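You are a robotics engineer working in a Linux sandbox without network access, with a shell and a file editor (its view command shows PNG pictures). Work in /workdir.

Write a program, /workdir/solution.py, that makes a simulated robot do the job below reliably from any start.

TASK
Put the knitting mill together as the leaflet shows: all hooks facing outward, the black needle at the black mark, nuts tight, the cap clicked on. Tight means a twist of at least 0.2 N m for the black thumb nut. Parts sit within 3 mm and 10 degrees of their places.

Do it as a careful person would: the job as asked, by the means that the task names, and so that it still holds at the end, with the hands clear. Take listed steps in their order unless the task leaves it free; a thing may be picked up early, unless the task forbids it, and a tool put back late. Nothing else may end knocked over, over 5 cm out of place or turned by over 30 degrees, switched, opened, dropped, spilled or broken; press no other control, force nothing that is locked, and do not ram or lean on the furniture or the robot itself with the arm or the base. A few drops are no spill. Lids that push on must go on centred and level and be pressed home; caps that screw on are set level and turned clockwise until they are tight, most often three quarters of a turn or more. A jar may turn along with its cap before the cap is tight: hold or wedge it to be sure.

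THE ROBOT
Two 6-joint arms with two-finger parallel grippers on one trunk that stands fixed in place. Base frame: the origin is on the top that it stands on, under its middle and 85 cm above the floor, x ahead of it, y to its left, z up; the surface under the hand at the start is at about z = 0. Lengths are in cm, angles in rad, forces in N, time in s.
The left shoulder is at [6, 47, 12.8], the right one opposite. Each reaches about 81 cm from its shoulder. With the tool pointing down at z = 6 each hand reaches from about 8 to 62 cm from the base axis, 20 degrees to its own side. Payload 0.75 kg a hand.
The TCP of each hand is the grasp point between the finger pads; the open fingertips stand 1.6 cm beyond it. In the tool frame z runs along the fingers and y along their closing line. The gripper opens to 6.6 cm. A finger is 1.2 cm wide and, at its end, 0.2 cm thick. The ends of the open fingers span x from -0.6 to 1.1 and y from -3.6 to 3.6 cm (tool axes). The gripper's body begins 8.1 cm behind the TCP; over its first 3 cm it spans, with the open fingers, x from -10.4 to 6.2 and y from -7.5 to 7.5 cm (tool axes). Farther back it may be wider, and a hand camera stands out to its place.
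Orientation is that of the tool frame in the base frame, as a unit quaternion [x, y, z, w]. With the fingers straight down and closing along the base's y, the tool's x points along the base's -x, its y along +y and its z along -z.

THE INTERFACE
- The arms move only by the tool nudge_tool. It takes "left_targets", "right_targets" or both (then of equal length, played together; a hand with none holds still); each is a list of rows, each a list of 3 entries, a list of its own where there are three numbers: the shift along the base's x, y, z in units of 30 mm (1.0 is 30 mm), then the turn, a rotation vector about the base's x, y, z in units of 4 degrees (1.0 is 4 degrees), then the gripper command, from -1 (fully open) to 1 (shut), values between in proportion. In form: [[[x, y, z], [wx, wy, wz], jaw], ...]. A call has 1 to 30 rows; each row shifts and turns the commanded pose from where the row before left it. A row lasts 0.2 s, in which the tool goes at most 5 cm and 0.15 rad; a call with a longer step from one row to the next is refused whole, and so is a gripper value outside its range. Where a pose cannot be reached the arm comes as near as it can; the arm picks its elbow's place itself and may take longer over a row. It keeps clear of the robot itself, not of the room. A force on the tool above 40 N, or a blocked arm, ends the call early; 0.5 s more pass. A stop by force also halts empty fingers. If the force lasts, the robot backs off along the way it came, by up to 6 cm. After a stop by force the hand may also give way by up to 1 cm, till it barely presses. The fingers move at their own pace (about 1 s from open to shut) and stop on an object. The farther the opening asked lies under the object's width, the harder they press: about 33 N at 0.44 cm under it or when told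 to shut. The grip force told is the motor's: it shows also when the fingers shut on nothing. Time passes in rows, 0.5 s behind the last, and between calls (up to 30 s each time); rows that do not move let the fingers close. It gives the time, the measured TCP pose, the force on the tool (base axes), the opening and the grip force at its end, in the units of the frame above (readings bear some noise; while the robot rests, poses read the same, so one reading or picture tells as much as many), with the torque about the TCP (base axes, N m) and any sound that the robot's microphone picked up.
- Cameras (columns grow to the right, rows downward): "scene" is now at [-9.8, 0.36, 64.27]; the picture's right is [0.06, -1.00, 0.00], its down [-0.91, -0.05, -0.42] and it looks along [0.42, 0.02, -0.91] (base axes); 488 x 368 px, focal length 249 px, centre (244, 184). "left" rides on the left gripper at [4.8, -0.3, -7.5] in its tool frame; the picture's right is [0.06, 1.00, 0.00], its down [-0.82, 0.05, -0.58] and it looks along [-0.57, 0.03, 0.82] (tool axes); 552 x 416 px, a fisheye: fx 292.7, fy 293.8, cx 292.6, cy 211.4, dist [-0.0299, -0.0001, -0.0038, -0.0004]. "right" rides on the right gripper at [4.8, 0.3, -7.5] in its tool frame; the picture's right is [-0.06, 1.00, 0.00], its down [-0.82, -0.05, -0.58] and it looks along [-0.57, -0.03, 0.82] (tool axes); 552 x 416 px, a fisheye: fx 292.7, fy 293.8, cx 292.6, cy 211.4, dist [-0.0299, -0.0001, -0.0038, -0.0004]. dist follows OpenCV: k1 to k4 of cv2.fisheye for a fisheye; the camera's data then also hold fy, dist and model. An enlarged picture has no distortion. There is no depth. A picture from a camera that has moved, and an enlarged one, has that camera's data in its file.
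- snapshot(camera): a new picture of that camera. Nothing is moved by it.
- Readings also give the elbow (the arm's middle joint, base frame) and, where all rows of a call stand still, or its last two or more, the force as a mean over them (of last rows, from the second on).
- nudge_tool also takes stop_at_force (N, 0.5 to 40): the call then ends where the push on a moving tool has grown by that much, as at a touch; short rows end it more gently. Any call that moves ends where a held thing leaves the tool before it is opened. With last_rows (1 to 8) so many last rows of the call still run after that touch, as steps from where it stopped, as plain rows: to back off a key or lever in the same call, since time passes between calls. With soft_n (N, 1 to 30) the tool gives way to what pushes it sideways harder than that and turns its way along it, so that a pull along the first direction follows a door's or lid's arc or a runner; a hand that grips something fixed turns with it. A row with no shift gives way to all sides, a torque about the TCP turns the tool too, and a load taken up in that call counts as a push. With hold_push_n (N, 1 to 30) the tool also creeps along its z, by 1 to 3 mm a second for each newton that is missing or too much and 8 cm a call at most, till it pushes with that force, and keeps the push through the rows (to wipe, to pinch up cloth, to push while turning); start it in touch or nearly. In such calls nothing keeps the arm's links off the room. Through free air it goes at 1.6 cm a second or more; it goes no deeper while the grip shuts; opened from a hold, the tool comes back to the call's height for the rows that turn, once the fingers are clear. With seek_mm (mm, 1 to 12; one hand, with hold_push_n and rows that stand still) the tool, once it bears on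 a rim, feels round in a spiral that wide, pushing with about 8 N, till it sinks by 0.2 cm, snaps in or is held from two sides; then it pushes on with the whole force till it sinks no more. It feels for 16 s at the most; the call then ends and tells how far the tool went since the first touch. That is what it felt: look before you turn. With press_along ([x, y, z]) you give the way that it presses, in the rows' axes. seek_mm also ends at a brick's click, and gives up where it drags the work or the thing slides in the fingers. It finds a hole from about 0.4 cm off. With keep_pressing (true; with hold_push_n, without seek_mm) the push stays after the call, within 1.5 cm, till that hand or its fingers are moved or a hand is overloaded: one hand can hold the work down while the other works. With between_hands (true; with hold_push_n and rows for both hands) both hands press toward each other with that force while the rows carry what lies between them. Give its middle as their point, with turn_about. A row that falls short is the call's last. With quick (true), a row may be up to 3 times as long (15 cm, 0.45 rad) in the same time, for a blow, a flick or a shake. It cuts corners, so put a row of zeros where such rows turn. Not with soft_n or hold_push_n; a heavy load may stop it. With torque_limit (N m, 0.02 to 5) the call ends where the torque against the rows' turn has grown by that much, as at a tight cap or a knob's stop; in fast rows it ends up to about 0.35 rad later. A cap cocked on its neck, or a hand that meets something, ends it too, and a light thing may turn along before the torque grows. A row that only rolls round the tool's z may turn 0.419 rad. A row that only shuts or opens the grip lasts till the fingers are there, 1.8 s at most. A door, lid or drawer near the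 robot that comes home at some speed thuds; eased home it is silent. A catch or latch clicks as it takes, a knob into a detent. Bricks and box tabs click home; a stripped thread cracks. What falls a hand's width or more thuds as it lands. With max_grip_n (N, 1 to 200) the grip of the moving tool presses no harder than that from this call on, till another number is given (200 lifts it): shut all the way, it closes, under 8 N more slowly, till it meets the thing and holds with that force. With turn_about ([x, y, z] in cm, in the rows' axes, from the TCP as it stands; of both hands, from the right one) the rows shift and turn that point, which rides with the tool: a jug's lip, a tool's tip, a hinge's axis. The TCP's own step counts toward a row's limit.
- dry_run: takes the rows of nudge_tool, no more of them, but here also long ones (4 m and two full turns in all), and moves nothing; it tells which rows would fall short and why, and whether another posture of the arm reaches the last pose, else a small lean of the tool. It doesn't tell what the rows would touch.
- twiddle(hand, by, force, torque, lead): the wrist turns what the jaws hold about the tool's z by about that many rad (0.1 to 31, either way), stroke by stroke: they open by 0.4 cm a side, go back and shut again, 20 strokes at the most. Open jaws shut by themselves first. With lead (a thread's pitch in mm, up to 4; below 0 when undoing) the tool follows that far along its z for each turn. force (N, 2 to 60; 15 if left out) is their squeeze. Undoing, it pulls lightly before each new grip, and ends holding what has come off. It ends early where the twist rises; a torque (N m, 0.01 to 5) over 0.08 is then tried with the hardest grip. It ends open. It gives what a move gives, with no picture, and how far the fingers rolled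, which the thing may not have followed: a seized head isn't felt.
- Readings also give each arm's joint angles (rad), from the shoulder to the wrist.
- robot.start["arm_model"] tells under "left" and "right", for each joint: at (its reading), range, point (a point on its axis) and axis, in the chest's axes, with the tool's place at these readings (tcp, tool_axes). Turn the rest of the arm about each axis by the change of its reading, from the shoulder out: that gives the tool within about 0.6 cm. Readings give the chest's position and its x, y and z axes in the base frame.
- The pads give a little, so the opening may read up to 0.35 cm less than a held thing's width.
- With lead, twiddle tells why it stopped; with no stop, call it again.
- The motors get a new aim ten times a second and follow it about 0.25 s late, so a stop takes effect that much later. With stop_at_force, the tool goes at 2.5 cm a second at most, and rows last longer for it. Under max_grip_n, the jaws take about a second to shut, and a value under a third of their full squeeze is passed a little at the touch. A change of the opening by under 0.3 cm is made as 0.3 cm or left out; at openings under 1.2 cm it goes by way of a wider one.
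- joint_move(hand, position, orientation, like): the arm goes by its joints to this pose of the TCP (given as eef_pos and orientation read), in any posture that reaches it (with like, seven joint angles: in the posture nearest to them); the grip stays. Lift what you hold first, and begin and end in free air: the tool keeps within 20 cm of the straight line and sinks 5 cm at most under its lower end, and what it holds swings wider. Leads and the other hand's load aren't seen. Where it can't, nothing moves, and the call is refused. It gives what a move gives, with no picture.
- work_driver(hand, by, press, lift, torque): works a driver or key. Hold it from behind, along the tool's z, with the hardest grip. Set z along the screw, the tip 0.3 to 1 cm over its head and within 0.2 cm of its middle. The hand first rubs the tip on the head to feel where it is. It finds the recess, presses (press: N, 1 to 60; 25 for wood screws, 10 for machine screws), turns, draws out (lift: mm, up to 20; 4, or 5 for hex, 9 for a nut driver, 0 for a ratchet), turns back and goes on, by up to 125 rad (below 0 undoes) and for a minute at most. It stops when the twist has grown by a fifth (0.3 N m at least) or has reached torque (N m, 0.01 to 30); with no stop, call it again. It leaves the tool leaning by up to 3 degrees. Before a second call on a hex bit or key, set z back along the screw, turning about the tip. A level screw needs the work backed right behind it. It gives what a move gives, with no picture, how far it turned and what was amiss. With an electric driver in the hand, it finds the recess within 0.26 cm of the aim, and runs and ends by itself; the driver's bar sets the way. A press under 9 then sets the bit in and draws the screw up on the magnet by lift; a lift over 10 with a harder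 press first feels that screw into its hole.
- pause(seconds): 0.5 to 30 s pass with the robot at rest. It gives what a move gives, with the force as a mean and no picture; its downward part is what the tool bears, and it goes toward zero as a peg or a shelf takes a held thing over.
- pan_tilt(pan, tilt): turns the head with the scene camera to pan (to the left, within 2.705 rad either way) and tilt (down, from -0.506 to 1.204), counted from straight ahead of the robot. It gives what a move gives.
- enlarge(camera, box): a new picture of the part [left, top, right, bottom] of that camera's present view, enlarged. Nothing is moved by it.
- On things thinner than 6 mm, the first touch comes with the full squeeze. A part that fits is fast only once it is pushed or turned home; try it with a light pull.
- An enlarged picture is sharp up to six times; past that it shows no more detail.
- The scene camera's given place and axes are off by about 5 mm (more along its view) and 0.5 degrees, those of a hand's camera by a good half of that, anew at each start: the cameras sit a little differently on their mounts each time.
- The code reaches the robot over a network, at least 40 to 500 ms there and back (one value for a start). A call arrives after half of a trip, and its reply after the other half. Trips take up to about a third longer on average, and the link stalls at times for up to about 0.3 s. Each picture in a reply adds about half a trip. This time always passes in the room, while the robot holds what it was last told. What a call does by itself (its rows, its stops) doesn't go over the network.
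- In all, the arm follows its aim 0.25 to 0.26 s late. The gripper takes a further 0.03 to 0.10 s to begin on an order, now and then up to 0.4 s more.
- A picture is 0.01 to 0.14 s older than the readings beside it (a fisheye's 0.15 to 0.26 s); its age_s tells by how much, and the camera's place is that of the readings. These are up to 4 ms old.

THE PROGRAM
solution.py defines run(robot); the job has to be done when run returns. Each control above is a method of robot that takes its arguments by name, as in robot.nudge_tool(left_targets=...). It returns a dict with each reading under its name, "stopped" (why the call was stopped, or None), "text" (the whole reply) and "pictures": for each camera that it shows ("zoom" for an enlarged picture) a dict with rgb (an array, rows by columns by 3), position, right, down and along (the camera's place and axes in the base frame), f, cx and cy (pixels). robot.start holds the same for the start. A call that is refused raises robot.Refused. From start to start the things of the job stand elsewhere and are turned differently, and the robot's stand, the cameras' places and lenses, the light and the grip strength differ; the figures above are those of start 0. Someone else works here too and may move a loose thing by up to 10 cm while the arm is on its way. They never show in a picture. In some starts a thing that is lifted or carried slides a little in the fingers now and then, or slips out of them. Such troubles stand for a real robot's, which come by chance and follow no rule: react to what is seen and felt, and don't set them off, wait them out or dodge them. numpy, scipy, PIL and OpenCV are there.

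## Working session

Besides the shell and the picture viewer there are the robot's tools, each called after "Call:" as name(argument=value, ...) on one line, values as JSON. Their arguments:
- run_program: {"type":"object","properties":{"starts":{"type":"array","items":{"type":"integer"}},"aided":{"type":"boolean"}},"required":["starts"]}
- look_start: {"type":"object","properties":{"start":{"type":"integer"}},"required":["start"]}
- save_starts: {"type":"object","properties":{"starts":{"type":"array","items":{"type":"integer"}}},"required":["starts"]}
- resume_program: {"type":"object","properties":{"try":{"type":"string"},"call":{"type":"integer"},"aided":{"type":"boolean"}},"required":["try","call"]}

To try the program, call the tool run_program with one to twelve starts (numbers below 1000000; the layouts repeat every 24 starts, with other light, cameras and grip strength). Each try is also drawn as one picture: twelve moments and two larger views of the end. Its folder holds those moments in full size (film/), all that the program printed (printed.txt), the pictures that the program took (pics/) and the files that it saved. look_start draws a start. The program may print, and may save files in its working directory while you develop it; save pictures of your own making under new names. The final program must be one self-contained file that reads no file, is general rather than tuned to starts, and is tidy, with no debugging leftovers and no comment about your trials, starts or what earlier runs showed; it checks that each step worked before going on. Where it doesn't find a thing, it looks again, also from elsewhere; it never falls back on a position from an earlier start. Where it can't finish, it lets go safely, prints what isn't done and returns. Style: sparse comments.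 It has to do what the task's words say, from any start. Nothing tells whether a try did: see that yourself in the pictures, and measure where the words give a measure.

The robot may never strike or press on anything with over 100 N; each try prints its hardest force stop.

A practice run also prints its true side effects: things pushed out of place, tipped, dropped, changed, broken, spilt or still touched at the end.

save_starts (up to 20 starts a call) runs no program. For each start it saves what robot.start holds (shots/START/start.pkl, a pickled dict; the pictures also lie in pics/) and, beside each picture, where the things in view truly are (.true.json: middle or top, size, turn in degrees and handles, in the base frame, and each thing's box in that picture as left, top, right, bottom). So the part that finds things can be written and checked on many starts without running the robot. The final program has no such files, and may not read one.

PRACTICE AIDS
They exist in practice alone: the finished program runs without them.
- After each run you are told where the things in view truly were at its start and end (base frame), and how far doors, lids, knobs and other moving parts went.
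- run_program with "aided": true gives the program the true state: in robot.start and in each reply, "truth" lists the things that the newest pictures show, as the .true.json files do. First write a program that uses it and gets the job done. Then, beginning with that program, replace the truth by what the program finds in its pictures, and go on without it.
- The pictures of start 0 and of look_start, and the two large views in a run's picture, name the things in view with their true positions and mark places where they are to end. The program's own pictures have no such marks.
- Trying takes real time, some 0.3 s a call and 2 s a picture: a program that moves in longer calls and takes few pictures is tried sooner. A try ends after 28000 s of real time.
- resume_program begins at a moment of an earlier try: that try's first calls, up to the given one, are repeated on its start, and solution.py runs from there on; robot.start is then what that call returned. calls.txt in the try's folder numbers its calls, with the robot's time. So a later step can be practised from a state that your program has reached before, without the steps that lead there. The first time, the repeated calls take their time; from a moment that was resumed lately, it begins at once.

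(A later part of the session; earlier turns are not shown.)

```bash
cd /workdir; ls; wc -l src/*.py exp/log.py; cat src/a_geom.py src/b_vision.py
```

```text
exp
mk.sh
pics
runs
shots
solution.py
src
start0
tmp
tools
  104 src/a_geom.py
  300 src/b_vision.py
  177 src/c_kit.py
  295 src/d_arm.py
  197 src/e_find.py
  238 src/f_bench.py
   94 src/g_plan.py
  330 src/h_work.py
   67 exp/log.py
 1802 total
"""Assembles the knitting mill. Lengths are in cm, poses are 4 x 4 matrices."""
import functools
import itertools

import cv2
import numpy as np
from scipy import ndimage
from scipy.optimize import least_squares
from scipy.spatial import ConvexHull
from scipy.spatial.transform import Rotation

X, Y, Z = np.eye(3)
DEG = np.pi / 180
DOWN = np.diag([-1.0, 1.0, -1.0])


class Trouble(Exception):
    pass


def unit(v):
    return v / (np.linalg.norm(v, axis=-1, keepdims=True) + 1e-12)


def norm(v):
    return float(np.linalg.norm(v))


def wrap(a, period=2 * np.pi):
    return (a + period / 2) % period - period / 2


def rot(w):
    a = norm(w)
    if a < 1e-12:
        return np.eye(3)
    x, y, z = np.asarray(w) / a
    k = np.array([[0, -z, y], [z, 0, -x], [-y, x, 0]])
    return np.eye(3) + np.sin(a) * k + (1 - np.cos(a)) * k @ k


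def rotvec(R):
    return Rotation.from_matrix(R).as_rotvec()


def pose(p=(0, 0, 0), R=None):
    T = np.eye(4)
    T[:3, 3] = p
    if R is not None:
        T[:3, :3] = R
    return T


def inv(T):
    return pose(-T[:3, :3].T @ T[:3, 3], T[:3, :3].T)


def put(T, P):
    return np.asarray(P, float) @ T[:3, :3].T + T[:3, 3]


def spin(a):
    return pose(R=rot(Z * a))


def heading(v):
    return float(np.arctan2(v[1], v[0]))


def radial(a):
    return np.stack([np.cos(a), np.sin(a), 0 * a], -1)


def gap(A, B):
    """Shift and turn, in the outer axes, that lead from pose A to pose B."""
    return np.r_[B[:3, 3] - A[:3, 3], rotvec(B[:3, :3] @ A[:3, :3].T)]


def moved(T, d):
    d = np.r_[d, np.zeros(6 - len(d))]
    return pose(T[:3, 3] + d[:3], rot(d[3:]) @ T[:3, :3])


def raised(T, dz):
    return moved(T, Z * dz)


def at_height(T, z):
    return raised(T, z - T[2, 3])


def level(T):
    return pose([*T[:2, 3], 0], rot(Z * heading(T[:3, 0])))


def tilt(T):
    return float(np.arccos(np.clip(T[2, 2], -1, 1)))


def hand_pose(p, yaw=0.0, lean=0.0):
    """A hand over p, its camera behind it as seen along yaw, its fingers leaning ahead (degrees)."""
    return pose(p, rot(Z * yaw * DEG) @ rot(-Y * lean * DEG) @ DOWN)


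# ---------------------------------------------------------------- vision

# hue and its tolerance in degrees, the saturations where the colour begins and is sure, their change with hue
HUES = {"pink": (343, 22, 0.09, 0.15, 0), "red": (0, 14, 0.45, 0.62, 0), "orange": (22, 12, 0.5, 0.62, 0.02),
        "yellow": (48, 17, 0.37, 0.52, -0.02), "green": (108, 34, 0.17, 0.27, 0), "teal": (173, 19, 0.23, 0.36, 0),
        "wood": (32, 12, 0.15, 0.24, 0)}
GREY = np.array([0.93, 1.0, 1.065])  # the board's colour, to which each camera is balanced
BLOOM = 0.4  # pixels by which the brighter side spreads over an edge, per unit of contrast


def ramp(v, low, high):
    return np.clip((v - low) / (high - low), 0, 1)


def likeness(colour, rgb, around=0.62):
    """How much each pixel looks like the colour, from 0 to 1, amid things as bright as around."""
    h, s, v = np.moveaxis(cv2.cvtColor(rgb.astype(np.float32), cv2.COLOR_RGB2HSV), -1, 0)
    if colour == "white":
        return ramp(v, 0.4, 0.65) * ramp(s, 0.3, 0.16)
    if colour == "black":
        return ramp(v / around, 0.8, 0.56) * ramp(s * v, 0.16, 0.08)
    if colour == "blue":
        return ramp(abs(h - 205), 34, 22) * ramp((rgb[..., 1] - rgb[..., 0]) / (v + 0.03), 0.09, 0.125) * ramp(v, 0.08, 0.18)
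    hue, width, faint, sure, slope = HUES[colour]
    off = wrap(h - hue, 360)
    return ramp(abs(off), 1.3 * width, 0.8 * width) * ramp(s - slope * off, faint, sure) * ramp(v, 0.08, 0.18)


class View:
    def __init__(self, picture, gain=1.0):
        self.rgb = np.minimum(np.asarray(picture["rgb"]) / 255 * gain, 1).astype(np.float32)
        axes = np.array([picture["right"], picture["down"], picture["along"]], float).T
        self.T = pose(picture["position"], Rotation.from_matrix(axes).as_matrix())
        self.f = np.array([picture["f"], picture.get("fy", picture["f"])], float)
        self.c = np.array([picture["cx"], picture["cy"]], float) - 0.5
        self.dist = picture["dist"] if picture.get("model") == "fisheye" else None
        self.size = np.array(self.rgb.shape[1::-1])
        self.hands = []

    def stretch(self, angle):
        return 1 + sum(k * angle ** (2 * i + 2) for i, k in enumerate(self.dist))

    def project(self, P):
        Q = put(inv(self.T), P)
        if self.dist is None:
            return Q[..., :2] / np.maximum(Q[..., 2:], 1e-3) * self.f + self.c
        angle = np.minimum(np.arccos(np.clip(unit(Q)[..., 2:], -1, 1)), 1.5)
        return unit(Q[..., :2]) * angle * self.stretch(angle) * self.f + self.c

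    def rays(self, uv):
        m = (np.asarray(uv, float) - self.c) / self.f
        if self.dist is None:
            d = np.concatenate([m, np.ones_like(m[..., :1])], -1)
        else:
            angle = r = np.linalg.norm(m, axis=-1, keepdims=True)
            for _ in range(6):
                angle = r / self.stretch(angle)
            d = np.concatenate([unit(m) * np.sin(angle), np.cos(angle)], -1)
        return unit(d @ self.T[:3, :3].T)

    def on_plane(self, uv, z):
        d = self.rays(uv)
        return self.T[:3, 3] + d * (z - self.T[2, 3]) / np.minimum(d[..., 2:], -1e-3)

    def shows(self, uv, margin=3):
        inside = ((uv > margin) & (uv < self.size - 1 - margin)).all(-1)
        if self.dist is not None:
            inside &= np.linalg.norm((uv - self.c) / self.f, axis=-1) < 0.93
        return inside

    def box(self, P, zoom):
        """The part of the picture that holds the points, for an enlargement by zoom at most."""
        uv = self.project(np.atleast_2d(P))
        half = np.clip(0.6 * np.ptp(uv, axis=0).max() + 6, self.size / zoom / 2, self.size / 2)
        middle = np.clip((uv.min(0) + uv.max(0)) / 2, half, self.size - half)
        return np.r_[middle - half, middle + half].round().astype(int).tolist()

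    def clear(self, P, things):
        """Which points are in the picture and not hidden."""
        rays = P - self.T[:3, 3]
        depth = cast(self.hands + things, self.T[:3, 3], unit(rays))[0]
        return self.shows(self.project(P)) & (depth > np.linalg.norm(rays, axis=1) - 0.1)

    def scale(self, P):
        """Pixels to the cm at a point."""
        return self.f[0] / norm(P - self.T[:3, 3])

    def mask(self, colour):
        rgb = cv2.GaussianBlur(self.rgb, (0, 0), 0.7)
        if colour == "white":
            return ramp(rgb.min(2) / np.percentile(rgb.min(2), 99.5), 0.74, 0.88) * likeness(colour, rgb)
        if colour != "black":
            return likeness(colour, rgb)
        grey = ramp(np.ptp(rgb, axis=2) / (rgb.max(2) + 0.02), 0.36, 0.26) * (rgb.min(2) < 0.8)
        reach = 2.5 * self.f[0] / self.T[2, 3]
        weight = grey * rgb.max(2) ** 2 + 1e-3
        around = ndimage.uniform_filter(weight * rgb.max(2), 2 * reach) / ndimage.uniform_filter(weight, 2 * reach)
        return likeness(colour, rgb, np.maximum(around, 0.3))

    def sample(self, uv):
        uv = uv.astype(np.float32)
        return cv2.remap(self.rgb, uv[..., 0], uv[..., 1], cv2.INTER_CUBIC,
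                         borderMode=cv2.BORDER_REPLICATE).clip(0, 1)


class Solid:
    """A convex body less some convex holes, with points strewn along its edges."""

    def __init__(self, corners, colour, holes=(), step=0.15, traced=True):
        self.corners = corners = np.asarray(corners, float)
        self.colour, self.holes, self.traced = colour, holes, traced
        hull = ConvexHull(corners)
        self.planes = np.unique(hull.equations.round(5), axis=0)
        self.middle = (corners.min(0) + corners.max(0)) / 2
        self.radius = np.linalg.norm(corners - self.middle, axis=1).max()
        rows = []
        for i, others in enumerate(hull.neighbors):
            for k, j in enumerate(others):
                n, m = hull.equations[i, :3], hull.equations[j, :3]
                if j > i and n @ m < 0.9999:
                    a, b = corners[np.delete(hull.simplices[i], k)]
                    count = max(1, round(norm(b - a) / step))
                    rows += [(a + (b - a) * (t + 0.5) / count, (b - a) / count, n, m)
                             for t in range(count)]
        self.edges = np.array(rows)
        rims = [h.edges[abs(self.depth(h.edges[:, 0])) < 2e-3] for h in holes if h.traced]
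        self.rims = np.concatenate(rims) if rims else self.edges[:0]

    def depth(self, P):
        return -(P @ self.planes[:, :3].T + self.planes[:, 3]).max(-1)

    def inset(self, P):
        """How far points lie within the outline, seen from above."""
        sides = self.planes[abs(self.planes[:, 2]) < 0.01]
        return -(P @ sides[:, :3].T + sides[:, 3]).max(-1)

    def span(self, eye, rays):
        slope = rays @ self.planes[:, :3].T
        slope[abs(slope) < 1e-9] = 1e-9
        t = -(self.planes[:, :3] @ eye + self.planes[:, 3]) / slope
        return np.where(slope < 0, t, -1e9).max(1), np.where(slope > 0, t, 1e9).min(1)

    def hit(self, eye, rays):
        enter, leave = self.span(eye, rays)
        colours = np.full(len(rays), self.colour, object)
        for hole in self.holes:
            a, b = hole.span(eye, rays)
            through = (a < enter + 0.01) & (b > enter) & (b > a)
            enter = np.where(through, b, enter)
            colours[through] = hole.colour
        return np.where((enter < leave - 0.01) & (enter > 0), enter, np.inf), colours

    def outline(self, eye, creases=False):
        to_eye = eye - self.edges[:, 0]
        front = (self.edges[:, 2:] * to_eye[:, None]).sum(-1) > 0
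        sharp = creases & front[:, 0] & ((self.edges[:, 2] * self.edges[:, 3]).sum(1) < 0.8)
        return np.concatenate([self.edges[sharp | (front[:, 0] != front[:, 1])], self.rims])[:, :2]


def cast(things, eye, rays):
    """Distance and colour of what each ray meets first among (solids, pose) pairs."""
    depth = np.full(len(rays), np.inf)
    colours = np.full(len(rays), "", object)
    for solids, T in things:
        e, d = put(inv(T), eye), rays @ T[:3, :3]
        for solid in solids:
            v = solid.middle - e
            near = np.flatnonzero(v @ v - (d @ v) ** 2 < solid.radius ** 2)
            if len(near):
                t, c = solid.hit(e, d[near])
                first = t < depth[near]
                depth[near[first]], colours[near[first]] = t[first], c[first]
    return depth, colours


def contour(view, shape, T, others):
    """Outline points of the shape that the view should show, with the colours beside them."""
    eye = view.T[:3, 3]
    parts = [(s.outline(put(inv(T), eye)), s.colour) for s in shape if s.traced]
    edges = np.concatenate([e for e, _ in parts])
    own = np.concatenate([np.full(len(e), c, object) for e, c in parts])
    P, run = put(T, edges[:, 0]), edges[:, 1] @ T[:3, :3].T
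    uv = view.project(P)
    length = np.linalg.norm(view.project(P + run) - uv, axis=1)
    keep = view.shows(uv) & (np.diff(np.floor(np.cumsum(length) / 2.5), prepend=0) > 0)
    local, P, run, own = edges[keep, 0], P[keep], run[keep], own[keep]
    distance = np.linalg.norm(P - eye, axis=1)
    ray = unit(P - eye)
    side = unit(np.cross(ray, run)) * 1.3 / view.f[0]
    depth, colours = cast([(shape, T)] + list(others), eye,
                          unit(np.concatenate([ray, ray + side, ray - side])))
    (_, plus, minus), depth = colours.reshape(3, -1), depth.reshape(3, -1)
    keep = (depth[0] > distance - 0.12) & ((plus == own) != (minus == own))
    keep &= np.where(plus == own, depth[2], depth[1]) > distance - 0.5
    side[plus == own] *= -1
    uv = view.project(P)
    tangent = unit(view.project(P + 0.1 * run) - uv)
    normal = tangent[:, ::-1] * [1, -1]
    normal *= np.sign(((view.project(P + side * distance[:, None]) - uv) * normal).sum(1))[:, None]
    beyond = np.where(plus == own, minus, plus)
    return local[keep], uv[keep], normal[keep], own[keep], beyond[keep]


def find_edges(view, uv, normal, own, beyond, reach):
    """The best colour edge along each normal: its offset in pixels, weight and contrast."""
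    steps = np.arange(-reach - 2.5, reach + 2.6, 0.5)
    line = uv[:, None] + normal[:, None] * steps[:, None]
    aside = normal[:, None, ::-1] * [1, -1]
    rgb = sum(view.sample(line + k * aside) for k in (-0.8, 0, 0.8)) / 3
    slope = np.linalg.norm(ndimage.gaussian_filter1d(rgb, 1.3, 1, order=1), axis=2)
    like = np.zeros(slope.shape)
    for colour in set(own):
        like[own == colour] = likeness(colour, rgb[own == colour], rgb[own == colour].max((1, 2))[:, None] + 0.01)
    dark = beyond == "hole"
    light = rgb[dark].mean(2)
    like[dark] = ramp(light / (light.max(1, keepdims=True) + 1e-3), 0.45, 0.9)
    behind = np.zeros(slope.shape)
    for colour in set(beyond) & set(HUES):
        rows = (beyond == colour) & np.isin(own, ("blue", "black"))
        if rows.any():
            behind[rows] = -likeness(colour, rgb[rows])
    fall = np.max([np.maximum(a[:, 1:-9] - a[:, 9:-1], a[:, 3:-7] - a[:, 7:-3]) for a in (like, behind)], 0)
    left, mid, right = slope[:, 4:-6], slope[:, 5:-5], slope[:, 6:-4]
    weight = ramp(fall, 0.1, 0.5) * ramp(mid, 0.008, 0.03) * ((mid >= left) & (mid > right))
    best = (weight * np.sqrt(mid) * np.exp(-(steps[5:-5] / reach) ** 2)).argmax(1)
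    light = np.log(rgb.mean(2) + 0.05)
    a, b, c, w, contrast = (v[np.arange(len(uv)), best]
                            for v in (left, mid, right, weight, light[:, 1:-9] - light[:, 9:-1]))
    return steps[5:-5][best] + 0.25 * (a - c) / np.minimum(a - 2 * b + c, -1e-6), w, contrast


def align(view, shape, T, others, reach=0.3):
    """The level shift that lays a shape's edges on the strongest in a view, and how far it stands out."""
    edges = np.concatenate([s.outline(put(inv(T), view.T[:3, 3]), True) for s in shape])
    P, run = put(T, edges[:, 0]), edges[:, 1] @ T[:3, :3].T
    clear = view.clear(P, [(shape, T)] + others)
    if clear.mean() < 0.25:
        return np.zeros(3), 0.0
    P, run, width = P[clear], run[clear], 0.025 * view.scale(P[0])
    normal = unit(view.project(P + 0.1 * run) - view.project(P))[:, ::-1] * [width, -width]
    steps = np.arange(-reach, reach + 0.01, 0.02)
    shifts = np.array([(x, y, 0) for x in steps for y in steps])
    uv = view.project(P + shifts[:, None])
    light = np.log(cv2.GaussianBlur(view.rgb, (0, 0), width) + 0.1)
    a, b = (cv2.remap(light, *np.moveaxis(np.float32(uv + k * normal), -1, 0), cv2.INTER_LINEAR) for k in (1, -1))
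    score = np.sqrt(np.linalg.norm(a - b, axis=2)).mean(1)
    return shifts[score.argmax()], float(score.max() / np.median(score))


def spread(shift, turn, axes=None, pivot=(0, 0, 0)):
    """Information matrix of a pose known to these cm and degrees along the axes, at a point off its origin."""
    sigma = np.r_[np.ones(3) * shift, np.ones(3) * turn * DEG]
    B = np.kron(np.eye(2), np.eye(3) if axes is None else axes[:3, :3])
    lever = np.eye(6)
    lever[:3, 3:] = np.cross(np.eye(3), pivot).T
    return lever.T @ B @ np.diag(sigma ** -2.0) @ B.T @ lever


class Fit:
    """The pose that lays a shape's outline on the edges in some views."""

    def __init__(self, views, shape, guess, prior, others=(), reaches=(7, 4, 2.5, 2), start=None):
        self.T = guess if start is None else start
        self.info, self.share, self.count, self.bloom = np.zeros((6, 6)), 0.0, 0.0, BLOOM
        for reach in reaches:
            found = []
            for view in views:
                local, uv, normal, own, beyond = contour(view, shape, self.T, view.hands + list(others))
                if len(uv):
                    offset, weight, contrast = find_edges(view, uv, normal, own, beyond, reach)
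                    found.append((view, local, uv + normal * offset[:, None], normal, weight, contrast))
            if not found:
                return
            self.settle(found, guess, prior, reach)
        self.found = found

    def settle(self, found, guess, prior, reach):
        weight, contrast = (np.concatenate([f[k] for f in found]) for k in (4, 5))
        for scale in np.maximum(reach * np.array([1.0, 0.6, 0.4, 0.3]), 0.7):
            J, miss = [], []
            for view, local, target, normal, _, _ in found:
                P = put(self.T, local)
                uv = view.project(P)
                g = np.stack([((view.project(P + 1e-3 * e) - uv) * normal).sum(1) for e in (X, Y, Z)], 1)
                J.append(1e3 * np.c_[g, np.cross(P - self.T[:3, 3], g)])
                miss.append(((target - uv) * normal).sum(1))
            J, miss = np.c_[np.concatenate(J), contrast], np.concatenate(miss) - self.bloom * contrast
            w = weight / (1 + (miss / scale) ** 2) ** 2
            trust = w / (0.6 + 0.12 * reach) ** 2
            H = J.T @ (J * trust[:, None])
            H[6, 6] += 25
            self.info = H[:6, :6] - np.outer(H[6, :6], H[6, :6]) / H[6, 6]
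            H[:6, :6] += prior
            pull = J.T @ (miss * trust) + np.r_[prior @ gap(self.T, guess), 25 * (BLOOM - self.bloom)]
            step = np.linalg.solve(H, pull)
            self.T, self.bloom = moved(self.T, step[:6]), self.bloom + step[6]
        self.count = float(w.sum())
        self.share = self.count / len(w)
```

```bash
cd /workdir; cat src/c_kit.py src/d_arm.py
```

```text
# ---------------------------------------------------------------- the kit's shapes

def prism(outline, low, high):
    return np.array([[x, y, z] for z in (low, high) for x, y in outline])


def box(x, y, z):
    return np.array([[a, b, c] for a in x for b in y for c in z], float)


def disc(radius, low, high, sides=32, at=(0, 0)):
    return prism(radius * radial(np.arange(sides) * 2 * np.pi / sides)[:, :2] + at, low, high)


def rounded(x, y, radius):
    a = np.linspace(0, np.pi / 2, 6)
    return [(cx + sx * radius * (np.cos(t) - 1), cy + sy * radius * (np.sin(t) - 1))
            for cx, sx in zip(x, (-1, 1)) for cy, sy in zip(y, (-1, 1)) for t in a]


def hole(corners, colour="hole", traced=True, step=0.15):
    return Solid(corners, colour, step=step, traced=traced)


@functools.lru_cache(64)
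def fingers(width):
    wedge = np.r_[box((-0.12, 0.88), (-0.02, 0.15), [1.5]), box((-1.9, 1.9), (0.49, 2.33), [-3.5])]
    root = np.r_[box((-1.9, 2.0), (0.49, 3.6), [-3.5]), box((-2.9, 3.7), (0.8, 4.0), [-6.3])]
    return [Solid((corners + Y * width / 2) * [1, side, 1], "black", step=step, traced=corners is wedge)
            for corners, step in ((wedge, 0.12), (root, 9)) for side in (-1, 1)]


OPEN = 6.6
PALM = [Solid(box((-10.4, 6.2), (-7.5, 7.5), (-13, -8.1)), "black", step=9, traced=False),
        Solid(box((2.5, 7.0), (-2.5, 2.5), (-8.1, -7.0)), "black", step=9, traced=False)]


def station(radius, degrees, z):
    return pose(radius * radial(degrees * DEG) + z * Z, rot(Z * degrees * DEG))


BOARD, DECK, TOP = 0.9, 2.25, 7.1
SLOTS = [station(4.8, 30 * k, TOP) for k in range(12)]
MARKED = 6
MARK = box((-5.6, -5.4), (-0.15, 0.15), [TOP])
STUDS = [station(9.8, -60, 6.1), station(9.8, 120, 6.1)]
SHAFT = station(9.28, 230, 7.6)
SOCKET = station(8.8, 35, 4.5)
FRAME = pose([1.75, 9.93, 2.9])
MILL = [
    Solid(disc(5.78, DECK, TOP, 48), "white", step=0.2, holes=[
        hole(disc(3.7, DECK, TOP, 48), "white"),
        *(hole(put(T, box((-0.45, 0.45), (-0.35, 0.35), (-3, 0))), traced=k != MARKED, step=0.1)
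          for k, T in enumerate(SLOTS))]),
    Solid(prism(rounded((-8.71, 8.71), (-12.13, 12.13), 1.96), 1.0, DECK), "pink", step=0.2),
    Solid(put(SOCKET, disc(1.18, -2.3, 0)), "pink", [hole(put(SOCKET, box((-0.55, 0.55), (-0.55, 0.55), (-2, 0))))]),
    *(Solid(put(T, disc(0.28, -3.8, -0.1, 8)), "steel", traced=False) for T in (*STUDS, SHAFT)),
    *(Solid(box(x, (-0.35, 0.35), (TOP - 0.5, TOP + 0.02)), "black", traced=False) for x in ((-5.85, -5.3), (-4.3, -3.68))),
]
STUD_END = [Solid(np.r_[disc(0.3, -0.9, -0.08, 24), disc(0.22, -0.08, 0, 24)], "steel", step=0.04)]
SHAFT_END = [Solid(np.r_[disc(0.4, -1, -0.15, 24), disc(0.25, -0.15, 0, 24)], "steel", step=0.04)]
FRAME_BARS = [Solid(box((-1.35, 1.35), (-1.95, 1.95), (-0.65, 0)), "pink", step=0.1,
                    holes=[hole(box((-1.1, 1.1), (-1.7, 1.7), (-0.65, 0)), step=0.1)])]
SOCKET_TOP = [Solid(disc(1.18, -1, 0), "pink", [hole(box((-0.55, 0.55), (-0.55, 0.55), (-2, 0)), step=0.04)])]


def needle(colour):
    profiles = ([(-0.4, 0.3), (0.4, 0.3), (0.4, 5), (0, 5.6), (-0.4, 5.6)],
                [(-0.4, 5.6), (0, 5.6), (0, 6.62), (-0.4, 6.62)],
                [(-0.4, 6.62), (0.9, 6.62), (0.6, 7.1), (-0.1, 7.1)],
                [(0.55, 6.62), (0.9, 6.62), (0.9, 5.93), (0.7, 5.93)])
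    pieces = [prism(p, -0.3, 0.3)[:, [0, 2, 1]] for p in profiles]
    pieces[0] = np.r_[pieces[0], box((-0.25, 0.25), (-0.15, 0.15), [0])]
    return [Solid(corners, colour, step=0.06) for corners in pieces]


def ring(colour, outer, height):
    return Solid(disc(outer, 0, height, 48), colour, [hole(disc(5.9, 0, height, 48), colour)])


LUG = [(6.5, -1.27), (10.27, -1.27), (11.1, -0.54), (11.1, 0.54), (10.27, 1.27), (6.5, 1.27)]
GEAR_RING = [ring("yellow", 6.88, 1.4)]
CLAMP_RING = [ring("teal", 6.9, 1)] + [
    Solid(prism(LUG, 0, 1) * [s, 1, 1], "teal", [hole(disc(0.39, 0, 1, 16, (9.8 * s, 0)), step=0.06)]) for s in (-1, 1)]
NUT = [Solid(disc(1.34, 0.45, 1.5, 12), "black", [hole(disc(0.34, 0.5, 1.5, 16), step=0.05)], step=0.06),
       Solid(disc(0.6, 0, 0.45, 8), "black", traced=False)]
BLUE_NEEDLE, BLACK_NEEDLE = needle("blue"), needle("black")
RACK_HOLES = np.arange(-9, 9.1, 3.6)
RACK = [Solid(box((-1.3, 1.3), (-10.4, 10.4), (0, 2)), "wood", step=0.1,
              holes=[hole(box((-0.45, 0.45), (y - 0.35, y + 0.35), (0.1, 2)), step=0.1) for y in RACK_HOLES])]
BLOCK = [Solid(box((-1.3, 1.3), (-1.3, 1.3), (0, 2)), "wood", step=0.1)]
WHEEL = [Solid(disc(2.72, 3.35, 4.35), "white", [hole(disc(0.46, 3.35, 4.35, 16), step=0.06)], step=0.1),
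         Solid(disc(2.22, 0, 1.3), "white", step=0.1), Solid(disc(0.9, 1.3, 3.35, 12), "white", traced=False),
         Solid(disc(0.52, 4.35, 6.45, 16, (2.07, 0)), "pink", step=0.08)]
CAP = [Solid(np.r_[disc(0.85, 0, 1.2, 24), disc(0.5, 1.2, 1.5, 24)], "red", step=0.05)]
COUNTER = [Solid(box((-1.6, 1.6), (-1, 1), (0, 2.2)), "orange", step=0.08),
           Solid(box((-1.15, 1.15), (-0.6, 0.6), (2.1, 2.21)), "label", traced=False)]
GUIDE = [Solid(corners, "green", step=0.07) for corners in (
    np.r_[box((-0.5, 0.5), (-0.5, 0.5), (0.3, 8.5)), box((-0.35, 0.35), (-0.35, 0.35), [0])],
    box((0.5, 2.07), (-0.45, 0.45), (7.7, 8.5)), disc(0.63, 7.7, 8.5, 24, (2.07, 0)))]


class Grasp:
    """The hand's pose in a part's frame: the pads meet at centre, and the fingertips go deep beyond it."""

    def __init__(self, centre, width, yaw, deep, pitch=0, spare=1.4, pad=0.38, cost=0.0):
        self.centre, self.width, self.opening = np.array(centre, float), width, min(OPEN, width + spare)
        self.T = hand_pose(centre, yaw, pitch) @ pose([-pad, 0, deep - 1.5])
        self.cost = cost + 0.5 * (1.4 - spare)


class Part:
    """A kind of loose part: its looks, the turn after which it is the same, how it may lie and be held."""

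    def __init__(self, name, shape, colours, period, grasps, lying=()):
        self.name, self.shape, self.colours, self.period, self.grasps = name, shape, colours.split(), period, grasps
        self.corners = np.concatenate([s.corners for s in shape])
        self.middle = (self.corners.min(0) + self.corners.max(0)) / 2
        self.radius = np.linalg.norm(self.corners - self.middle, axis=1).max()
        self.turns = [spin(a * DEG) for a in range(0, 360, period or 20)]
        rolls = [pose(R=rot(w * 90 * DEG)) for w in (0 * Z, *lying)]
        self.rests = [raised(T, BOARD - put(T, self.corners)[:, 2].min()) for T in rolls]


def side_grasps(heights, width, thickness):
    """Grasps across a lying bar, leaning so that it can be stood up afterwards."""
    return [Grasp((0, 0, z), width, yaw, (thickness / 2 - 0.08 - 0.5 * np.sin(lean * DEG)) / np.cos(lean * DEG),
                  side * (90 - lean), spare, cost=0.1 * i + 0.02 * abs(lean - 40))
            for i, z in enumerate(heights) for yaw in (90, -90) for side in (1, -1)
            for lean in (0, 20, 30, 40, 50) for spare in (1.4, 0.8)]


NEEDLE_GRASPS = [Grasp((0.08, 0, 5.9), 0.6, 180, 0.6), Grasp((-0.1, 0, 5.9), 0.6, 0, 0.6, cost=1.5),
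                 *side_grasps((4.4,), 0.8, 0.7)]
YELLOW = Part("yellow gear ring", GEAR_RING, "yellow", 0, [Grasp((6.45, 0, 1.05), 1.05, yaw, 0.3) for yaw in (90, -90)])
TEAL = Part("teal clamp ring", CLAMP_RING, "teal", 180,
            [Grasp((8, 0, 0.55), 2.54, 180, 0.35), Grasp((8.2, 0, 0.55), 2.54, 0, 0.35, cost=1.5)])
THUMB_NUT = Part("black thumb nut", NUT, "black", 30,
                 [Grasp((0, 0, 1.0), 2.65, 15, 0.55, spare=spare, pad=0) for spare in (1.4, 0.8)])
BLACK = Part("black needle", BLACK_NEEDLE, "black", 360, NEEDLE_GRASPS, (X, -X))
BLUE = Part("blue needle", BLUE_NEEDLE, "blue", 360, NEEDLE_GRASPS, (X, -X))
CRANK = Part("white crank wheel", WHEEL, "white pink", 360,
             [Grasp((0, 0, 3.85), 5.44, yaw, 0.4, pad=0.3, cost=0.3 * (1 - np.cos(yaw * DEG)) * (abs(yaw) > 120))
              for yaw in range(-180, 180, 15)])
RED = Part("red cap", CAP, "red", 0, [Grasp((0, 0, 0.7), 1.7, 0, 0.4, spare=spare, pad=0.3) for spare in (1.4, 0.8)])
ORANGE = Part("orange row counter", COUNTER, "orange", 180,
              [Grasp((0, 0, 1.55), width, yaw, 0.45, pitch, cost=0.02 * abs(pitch) + 0.1 * width)
               for yaw, width in ((0, 2.0), (90, 3.2)) for pitch in range(-45, 46, 15)])
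GREEN = Part("green yarn guide", GUIDE, "green", 360,
             [Grasp((0, 0, 7.4), 1.0, yaw, 0.6, pitch, cost=0.02 * abs(pitch) + 1.0 * (yaw == 180))
              for yaw in (0, 180) for pitch in (0, -20, 20)] + side_grasps((4.8, 5.6, 4.0), 1.0, 1.0), (X, -X))


class Seat:
    """Where a part ends, in the mill's frame.

    The part first touches at entry above that and is let go at release. The hand's
    camera sees the landmark, a (shape, pose) pair, with the part held at lookout above the entry.
    """

    def __init__(self, part, T, entry, release=0.0, landmark=None, lookout=1.3, cost=0.0):
        self.part, self.T, self.entry, self.release, self.cost = part, T, entry, release, cost
        self.landmark, self.lookout = landmark, lookout


SEATS = [
    Seat(YELLOW, pose([0, 0, DECK]), TOP - DECK, TOP - DECK - 0.6),
    Seat(TEAL, station(0, 120, 3.9), TOP - 3.9),
    *(Seat(THUMB_NUT, at_height(T, 4.9), 1.15, 0.55, (STUD_END, T), 4.2) for T in STUDS),
    *(Seat(BLUE if k else BLACK, at_height(SLOTS[(MARKED + k) % 12], 4.6), 2.5, lookout=3.3) for k in range(12)),
    Seat(CRANK, pose(at_height(SHAFT, DECK)[:3, 3], rot(-Z * 90 * DEG)), 7.6 - DECK),
    Seat(RED, at_height(SHAFT, 6.6), 1.0, 0.3, (SHAFT_END, SHAFT), 3.2),
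    Seat(ORANGE, at_height(FRAME, DECK) @ spin(90 * DEG), 2.9 - DECK, 0.0, (FRAME_BARS, FRAME), 3.5),
    Seat(GREEN, at_height(SOCKET, 2.5) @ spin(np.pi), 2.0, 0.0, (SOCKET_TOP, SOCKET), 3.5),
]


# ---------------------------------------------------------------- the arms

FRICTION = np.array([2.5, 14, 4, 3, 3.5, 3]) * 1e-3  # rad by which a moving joint trails its command
USUAL_LOAD = np.array([0, 5, 3, 0, 0, 0])


class Arm:
    """One arm, moved in true poses.

    It learns two things as it works: how far the joints, the shoulder and the
    camera truly lie from their readings, and how far the joints trail their commands.
    """

    def __init__(self, robot, side):
        self.robot, self.side = robot, side
        start = robot.start
        model = start["arm_model"][side]
        chest = np.subtract(start[side + "_eef_pos"], model["tcp"])
        self.joints = [i for i, axis in enumerate(model["axis"]) if any(axis)]
        self.axes = unit(np.array(model["axis"])[self.joints])
        self.points = np.array(model["point"])[self.joints] + chest
        self.zero = np.array(model["at"])[self.joints]
        self.limits = np.array(model["range"])[self.joints] + [0.04, -0.04]
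        self.limits[[2, 4], 0] = 0.42, 0.25  # clear of the stretched elbow and the straight wrist
        self.tip = pose(model["tcp"] + chest, Rotation.from_matrix(np.transpose(model["tool_axes"])).as_matrix())
        self.sign, self.spin = np.sign(self.points[0, 1]), np.sign(self.axes[5] @ self.tip[:3, 2])
        self.note(start)
        self.whole, self.gain = View(start["pictures"][side]), np.ones(3)
        self.lens = inv(self.tip) @ self.whole.T
        self.jaw = OPEN
        # joint offsets, give under load, shoulder's place, camera's shift and turn
        self.errors = np.zeros(21)
        self.error_prior = np.diag(np.r_[np.full(6, 3 * DEG), np.array([1, 1, 2, 8, 4, 1]) * 1e-3,
                                         0.8, 0.8, 0.25, np.full(3, 0.3), np.full(3, 0.4 * DEG)] ** -2.0)
        self.sightings = []
        # command's offset, sag under load, friction, friction under load, local rest
        self.lag = np.r_[np.zeros(12), FRICTION, np.zeros(12)]
        self.lag_cov = np.diag(np.r_[np.zeros(6), np.array([0, 1.5, 3, 6, 6, 0]) * 1e-3, FRICTION / 2,
                                     np.array([0, 1.5, 1.5, 0, 0, 0]) * 1e-3, np.full(6, 3e-3)] ** 2)
        self.anchor()

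    def note(self, reply):
        """Takes the joint angles that agree best with all of the rounded readings."""
        self.reply, self.width = reply, reply[self.side + "_grip_width"]
        told = pose(reply[self.side + "_eef_pos"], Rotation.from_quat(reply[self.side + "_orientation"]).as_matrix())
        q = (np.array(reply[self.side + "_joint angles"])[self.joints] / DEG).round(1) * DEG
        T, J, _ = self.chain(q)
        info = spread(0.015, 0.05)
        self.q = q + np.linalg.solve(J.T @ info @ J + np.eye(6) / (0.03 * DEG) ** 2, J.T @ info @ gap(T, told))
        self.read = self.chain(self.q)[0]

    def anchor(self, doubt=1.0):
        """Starts the record of the command anew, after a call that has moved it on its own."""
        self.command, self.aim = self.read, self.q
        self.lag[:6] = self.lag_cov[:6] = self.lag_cov[:, :6] = 0
        self.lag_cov[:6, :6] = np.linalg.inv(spread(0.6 * doubt, 0.7 * doubt))
        LAGLOG.append((self.side, "anchor", self.q, self.reply["text"][-300:]))  #D

    def chain(self, q):
        """The tool's pose, its Jacobian and a rough gravity torque at each joint."""
        T, axes, points = np.eye(4), [], []
        for axis, point, angle in zip(self.axes, self.points, q - self.zero):
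            axes.append(T[:3, :3] @ axis)
            points.append(put(T, point))
            R = rot(axis * angle)
            T = T @ pose(point - R @ point, R)
        T, axes, points = T @ self.tip, np.array(axes), np.array(points)
        mass = np.array([0, 0, 0.7, 0.6, 0.3, 0.8])
        lever = np.array([mass[j:] @ (points[j:] - points[j]) for j in range(6)])
        load = (np.cross(lever, -0.1 * Z) * axes).sum(1)
        return T, np.r_[np.cross(axes, T[:3, 3] - points).T, axes.T], load

    def solve(self, T, q):
        for _ in range(40):
            now, J, _ = self.chain(q)
            step = np.linalg.lstsq(J, gap(now, T), rcond=None)[0]
            q = q + step / max(1, abs(step).max() / 0.4)
            if abs(step).max() < 1e-4:
                return q
        return None

    def bent(self, q):
        return q + self.errors[:6] + self.errors[6:12] * (self.chain(q)[2] - USUAL_LOAD)

    def true(self, q=None):
        return moved(self.chain(self.bent(self.q if q is None else q))[0], self.errors[12:15])

    def mount(self):
        return moved(self.lens, self.errors[15:])

    def angles(self, T, near=None):
        """The readings at which the tool truly is at T, or None if that is out of reach."""
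        if near is None:
            across = T[:2, 3] - self.points[0, :2]
            waist = heading(across) * self.axes[0, 2]
            near = np.array([waist, 0, 1.5, 0, 1.6, 0])
            turned = self.chain(near)[0]
            near[5] = heading(turned[:3, :3].T @ T[:3, 0]) * (self.chain(near)[1][3:, 5] @ turned[:3, 2])
        goal = self.solve(moved(T, -self.errors[12:15]), near)
        if goal is None:
            return None
        q = 2 * goal - self.bent(goal)
        q = wrap(q + goal - self.bent(q))
        return q if (q > self.limits[:, 0]).all() and (q < self.limits[:, 1]).all() else None

    def reaches(self, *poses):
        return all(self.angles(T) is not None for T in poses)

    def aloft(self, T, z):
        """The pose at that height, leaning outward as far as the wrist needs it to."""
        T = at_height(T, z)
        axis = unit(np.cross(T[:3, 3] - self.points[0], Z))
        for lean in range(0, 50, 5):
            leaning = moved(T, np.r_[0, 0, 0, axis * lean * DEG])
            if self.reaches(leaning):
                return leaning
        return None

    def meets_robot(self, *targets):
        poses = [self.chain(q)[0] for q in self.path(targets, 3)]
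        poses = [self.command] + [poses[i] for i in np.linspace(0, len(poses) - 1, 16).round().astype(int)[1:]]
        rows = [self.row(gap(a, b)) for a, b in zip(poses, poses[1:])]
        return "fall short" in self.robot.dry_run(**{self.side + "_targets": rows})["text"]

    def trail(self, q, way):
        T, J, load = self.chain(q)
        offset = np.linalg.inv(J)
        return np.c_[offset[:, :3], offset[:, 3:] @ T[:3, :3], np.diag(load), np.diag(way),
                     np.diag(way * (abs(load) - 5)), np.eye(6)]

    def path(self, targets, speed):
        qs, T0 = [self.q], self.true()
        for T1 in targets:
            q0, q1 = qs[-1], self.angles(T1)
            if q1 is None:
                raise Trouble(f"the {self.side} hand cannot reach {T1[:3, 3].round(1)}")
            turn = abs(q1 - q0)
            count = int(max(norm(gap(T0, T1)[:3]) / speed, (turn[5] + turn[0]) / 0.1 if turn[5] > 0.3 else 0,
                            norm(gap(T0, T1)[3:]) / 0.1, turn[:5].max() / 0.13)) + 1
            for s in np.arange(1, count + 1) / count:
                blend = q0 + s * (q1 - q0)
                T = pose(T0[:3, 3] + s * (T1[:3, 3] - T0[:3, 3]), self.true(blend)[:3, :3])
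                q = self.angles(T, blend)
                qs.append(blend if q is None else q)
            T0 = T1
        return qs

    def row(self, d=np.zeros(6)):
        return [(d[:3] / 3).tolist(), (d[3:] / (4 * DEG)).tolist(), float(np.clip(1 - 2 * self.jaw / OPEN, -1, 1))]

    def send(self, rows, **options):
        for i in range(0, len(rows), 30):
            self.note(self.robot.nudge_tool(**{self.side + "_targets": rows[i:i + 30]}, **options))
            if self.reply["stopped"] or "as far as" in self.reply["text"]:
                self.anchor(0.3 if "now the measured" in self.reply["text"] else 1)
                return False
        return True

    def go(self, *targets, speed=3.0, free=True, still=1, **options):
        """Moves along straight lines; tells whether the call ran through."""
        qs = self.path(targets, speed)
        centre = self.trail(self.q, np.zeros(6)) @ self.lag
        band = self.trail(self.q, np.ones(6)) @ self.lag - centre
        way = np.clip((self.aim - self.q - centre) / np.maximum(band, 1e-3), -1, 1)
        rows, edge, driven = [], self.q, np.zeros(6, bool)
        for q in qs[1:]:
            going = abs(q - edge) > 5e-4
            way, edge, driven = np.where(going, np.sign(q - edge), way), np.where(going, q, edge), driven | going
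            self.aim = q + self.trail(q, way) @ self.lag
            T = self.chain(self.aim)[0]
            d = gap(self.command, T)
            parts = int(max(norm(d[:3]) / 4.9, norm(d[3:]) / 0.148)) + 1
            rows += [self.row(d / parts)] * parts
            self.command = T
        before = self.q
        LAGLOG.append((self.side, self.q, qs, self.aim, way, driven, free))  #D
        if not self.send(rows + [self.row()] * still, **options):
            return False
        LAGLOG[-1] += (self.q,)  #D
        if free:
            self.learn_lag(self.trail(self.q, way)[driven], (self.aim - self.q)[driven], norm(self.q[:5] - before[:5]))
        return True

    def fly(self, *targets):
        if not self.go(*targets, still=3):
            raise Trouble(f"the {self.side} arm was stopped on its way: {self.reply['stopped']}")

    def learn_lag(self, H, seen, travel):
        self.lag_cov[24:, 24:] += np.eye(6) * (0.5e-3 ** 2 + 4e-3 ** 2 * min(travel, 1))
        gain = self.lag_cov @ H.T @ np.linalg.inv(H @ self.lag_cov @ H.T + np.eye(len(H)) * 1.6e-3 ** 2)
        self.lag = self.lag + gain @ (seen - H @ self.lag)
        self.lag_cov = self.lag_cov - gain @ H @ self.lag_cov

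    def sink(self, T, start, within, points=((0, 0, 1.2),), tries=5):
        """Comes down to T from start above it, correcting until the tool's points are in line."""
        for height in [start] + [0.0] * tries:
            sunk = min(0.0, self.true()[2, 3] - 0.05 - T[2, 3] - height)
            self.go(raised(T, height + max(sunk, -0.2 - height)), speed=1.0, still=2)
            miss = put(self.true(), points) - put(T, points)
            say("    sink", height, (miss * 10).round(1).tolist(), rel(T, self.true())[3:])  #D
            if height == 0 and np.linalg.norm(miss[:, :2], axis=1).max() < within and abs(miss[:, 2].mean()) < 0.25:
                return True
        return False

    def ease(self):
        """Takes the command back to where friction alone holds the arm."""
        self.aim = self.q + self.trail(self.q, np.zeros(6)) @ self.lag
        T = self.chain(self.aim)[0]
        d, self.command = gap(self.command, T), T
        self.send([self.row(d / 2)] * 2)

    def roll(self, angle, step=0.4, still=0, **options):
        """Turns the last joint alone, clockwise as seen from the wrist; tells whether the call ran through."""
        count = int(abs(angle) / step) + 1
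        axis = self.command[:3, :3] @ rot(-self.lag[3:6]) @ Z
        d = np.r_[0, 0, 0, axis * angle / count]
        self.command = moved(self.command, d * count)
        self.aim = self.aim + np.eye(6)[5] * angle * self.spin
        return self.send([self.row(d)] * count + [self.row()] * still, **options)

    def grip(self, width, force=None):
        self.jaw = width
        self.send([self.row()], **({} if force is None else {"max_grip_n": force}))
        return self.width

    def rest(self, seconds=0.5):
        self.note(self.robot.pause(seconds=seconds))

    def find_lens(self):
        self.rest(1)
        self.lens = inv(self.read) @ View(self.robot.snapshot(camera=self.side)["pictures"][self.side]).T

    def look(self, around=None, zoom=4.0):
        """A picture from the hand's camera, enlarged about some points if they leave room for that."""
        self.whole.T = self.true() @ self.mount()
        box = None if around is None else self.whole.box(around, zoom)
        if box is None or box[2] - box[0] > 0.75 * self.whole.size[0]:
            view = View(self.robot.snapshot(camera=self.side)["pictures"][self.side], self.gain)
            self.read = view.T @ inv(self.lens)
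        else:
            view = View(self.robot.enlarge(camera=self.side, box=box)["pictures"]["zoom"], self.gain)
            self.read = moved(self.read, view.T[:3, 3] - (self.read @ self.lens)[:3, 3])
        self.q = self.solve(self.read, self.q)
        view.q, view.crop, view.fingers = self.q, inv(self.read @ self.lens) @ view.T, fingers(self.width)
        return self.place(view)

    def place(self, view):
        view.tool = self.true(view.q)
        view.T = view.tool @ self.mount() @ view.crop
        view.hands = [(view.fingers, view.tool)]
        return view

    def see_fingers(self, *views):
        """Learns from the fingers' outline where the camera sits on the hand."""
        view = views[0]
        for v in views:
            v.hands = []
        fit = Fit(views, view.fingers, view.tool, spread(0.4, 0.4), reaches=(24, 16, 9, 5, 3, 2))
        if fit.share > 0.35:
            turn = np.kron(np.eye(2), view.tool[:3, :3])
            cov = np.linalg.inv(turn.T @ fit.info @ turn + spread(5, 20)) + np.linalg.inv(spread(0.03, 0.2))
            self.sightings.append((None, view.crop @ inv(view.T) @ fit.T, np.linalg.inv(cov), np.eye(4)))
            self.refit()
        for v in views:
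            self.place(v)
        return fit

    def calibrate(self, view, fit, mill):
        """Takes in where a picture showed the mill."""
        lever = np.eye(6)
        lever[:3, 3:] = np.cross(np.eye(3), fit.T[:3, 3] - view.T[:3, 3]).T
        cov = np.linalg.inv(fit.info + spread(5, 20)) + lever @ np.linalg.inv(spread(0.02, 0.06)) @ lever.T
        self.sightings.append((view.q, view.crop @ inv(view.T) @ fit.T, np.linalg.inv(cov), mill))
        self.refit()
        self.place(view)

    def refit(self):
        for _ in range(3):
            H, pull = self.error_prior.copy(), -self.error_prior @ self.errors
            for q, seen, info, place in self.sightings:
                tool, J = np.eye(4), np.zeros((6, 15))
                if q is not None:
                    tool, joints = self.true(q), self.chain(self.bent(q))[1]
                eye = tool @ self.mount()
                there, R = eye @ seen, tool[:3, :3]
                if q is not None:
                    joints[:3] += np.cross(joints[3:].T, there[:3, 3] - tool[:3, 3]).T
                    J = np.c_[joints, joints * (self.chain(q)[2] - USUAL_LOAD), np.eye(6, 3)]
                J = np.c_[J, np.r_[R, 0 * R], np.r_[np.cross(R.T, there[:3, 3] - eye[:3, 3]).T, R]]
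                miss = gap(there, place)
                info = info / (1 + miss @ info @ miss / 30)
                H, pull = H + J.T @ info @ J, pull + J.T @ info @ miss
            self.errors = self.errors + np.linalg.solve(H, pull)
```

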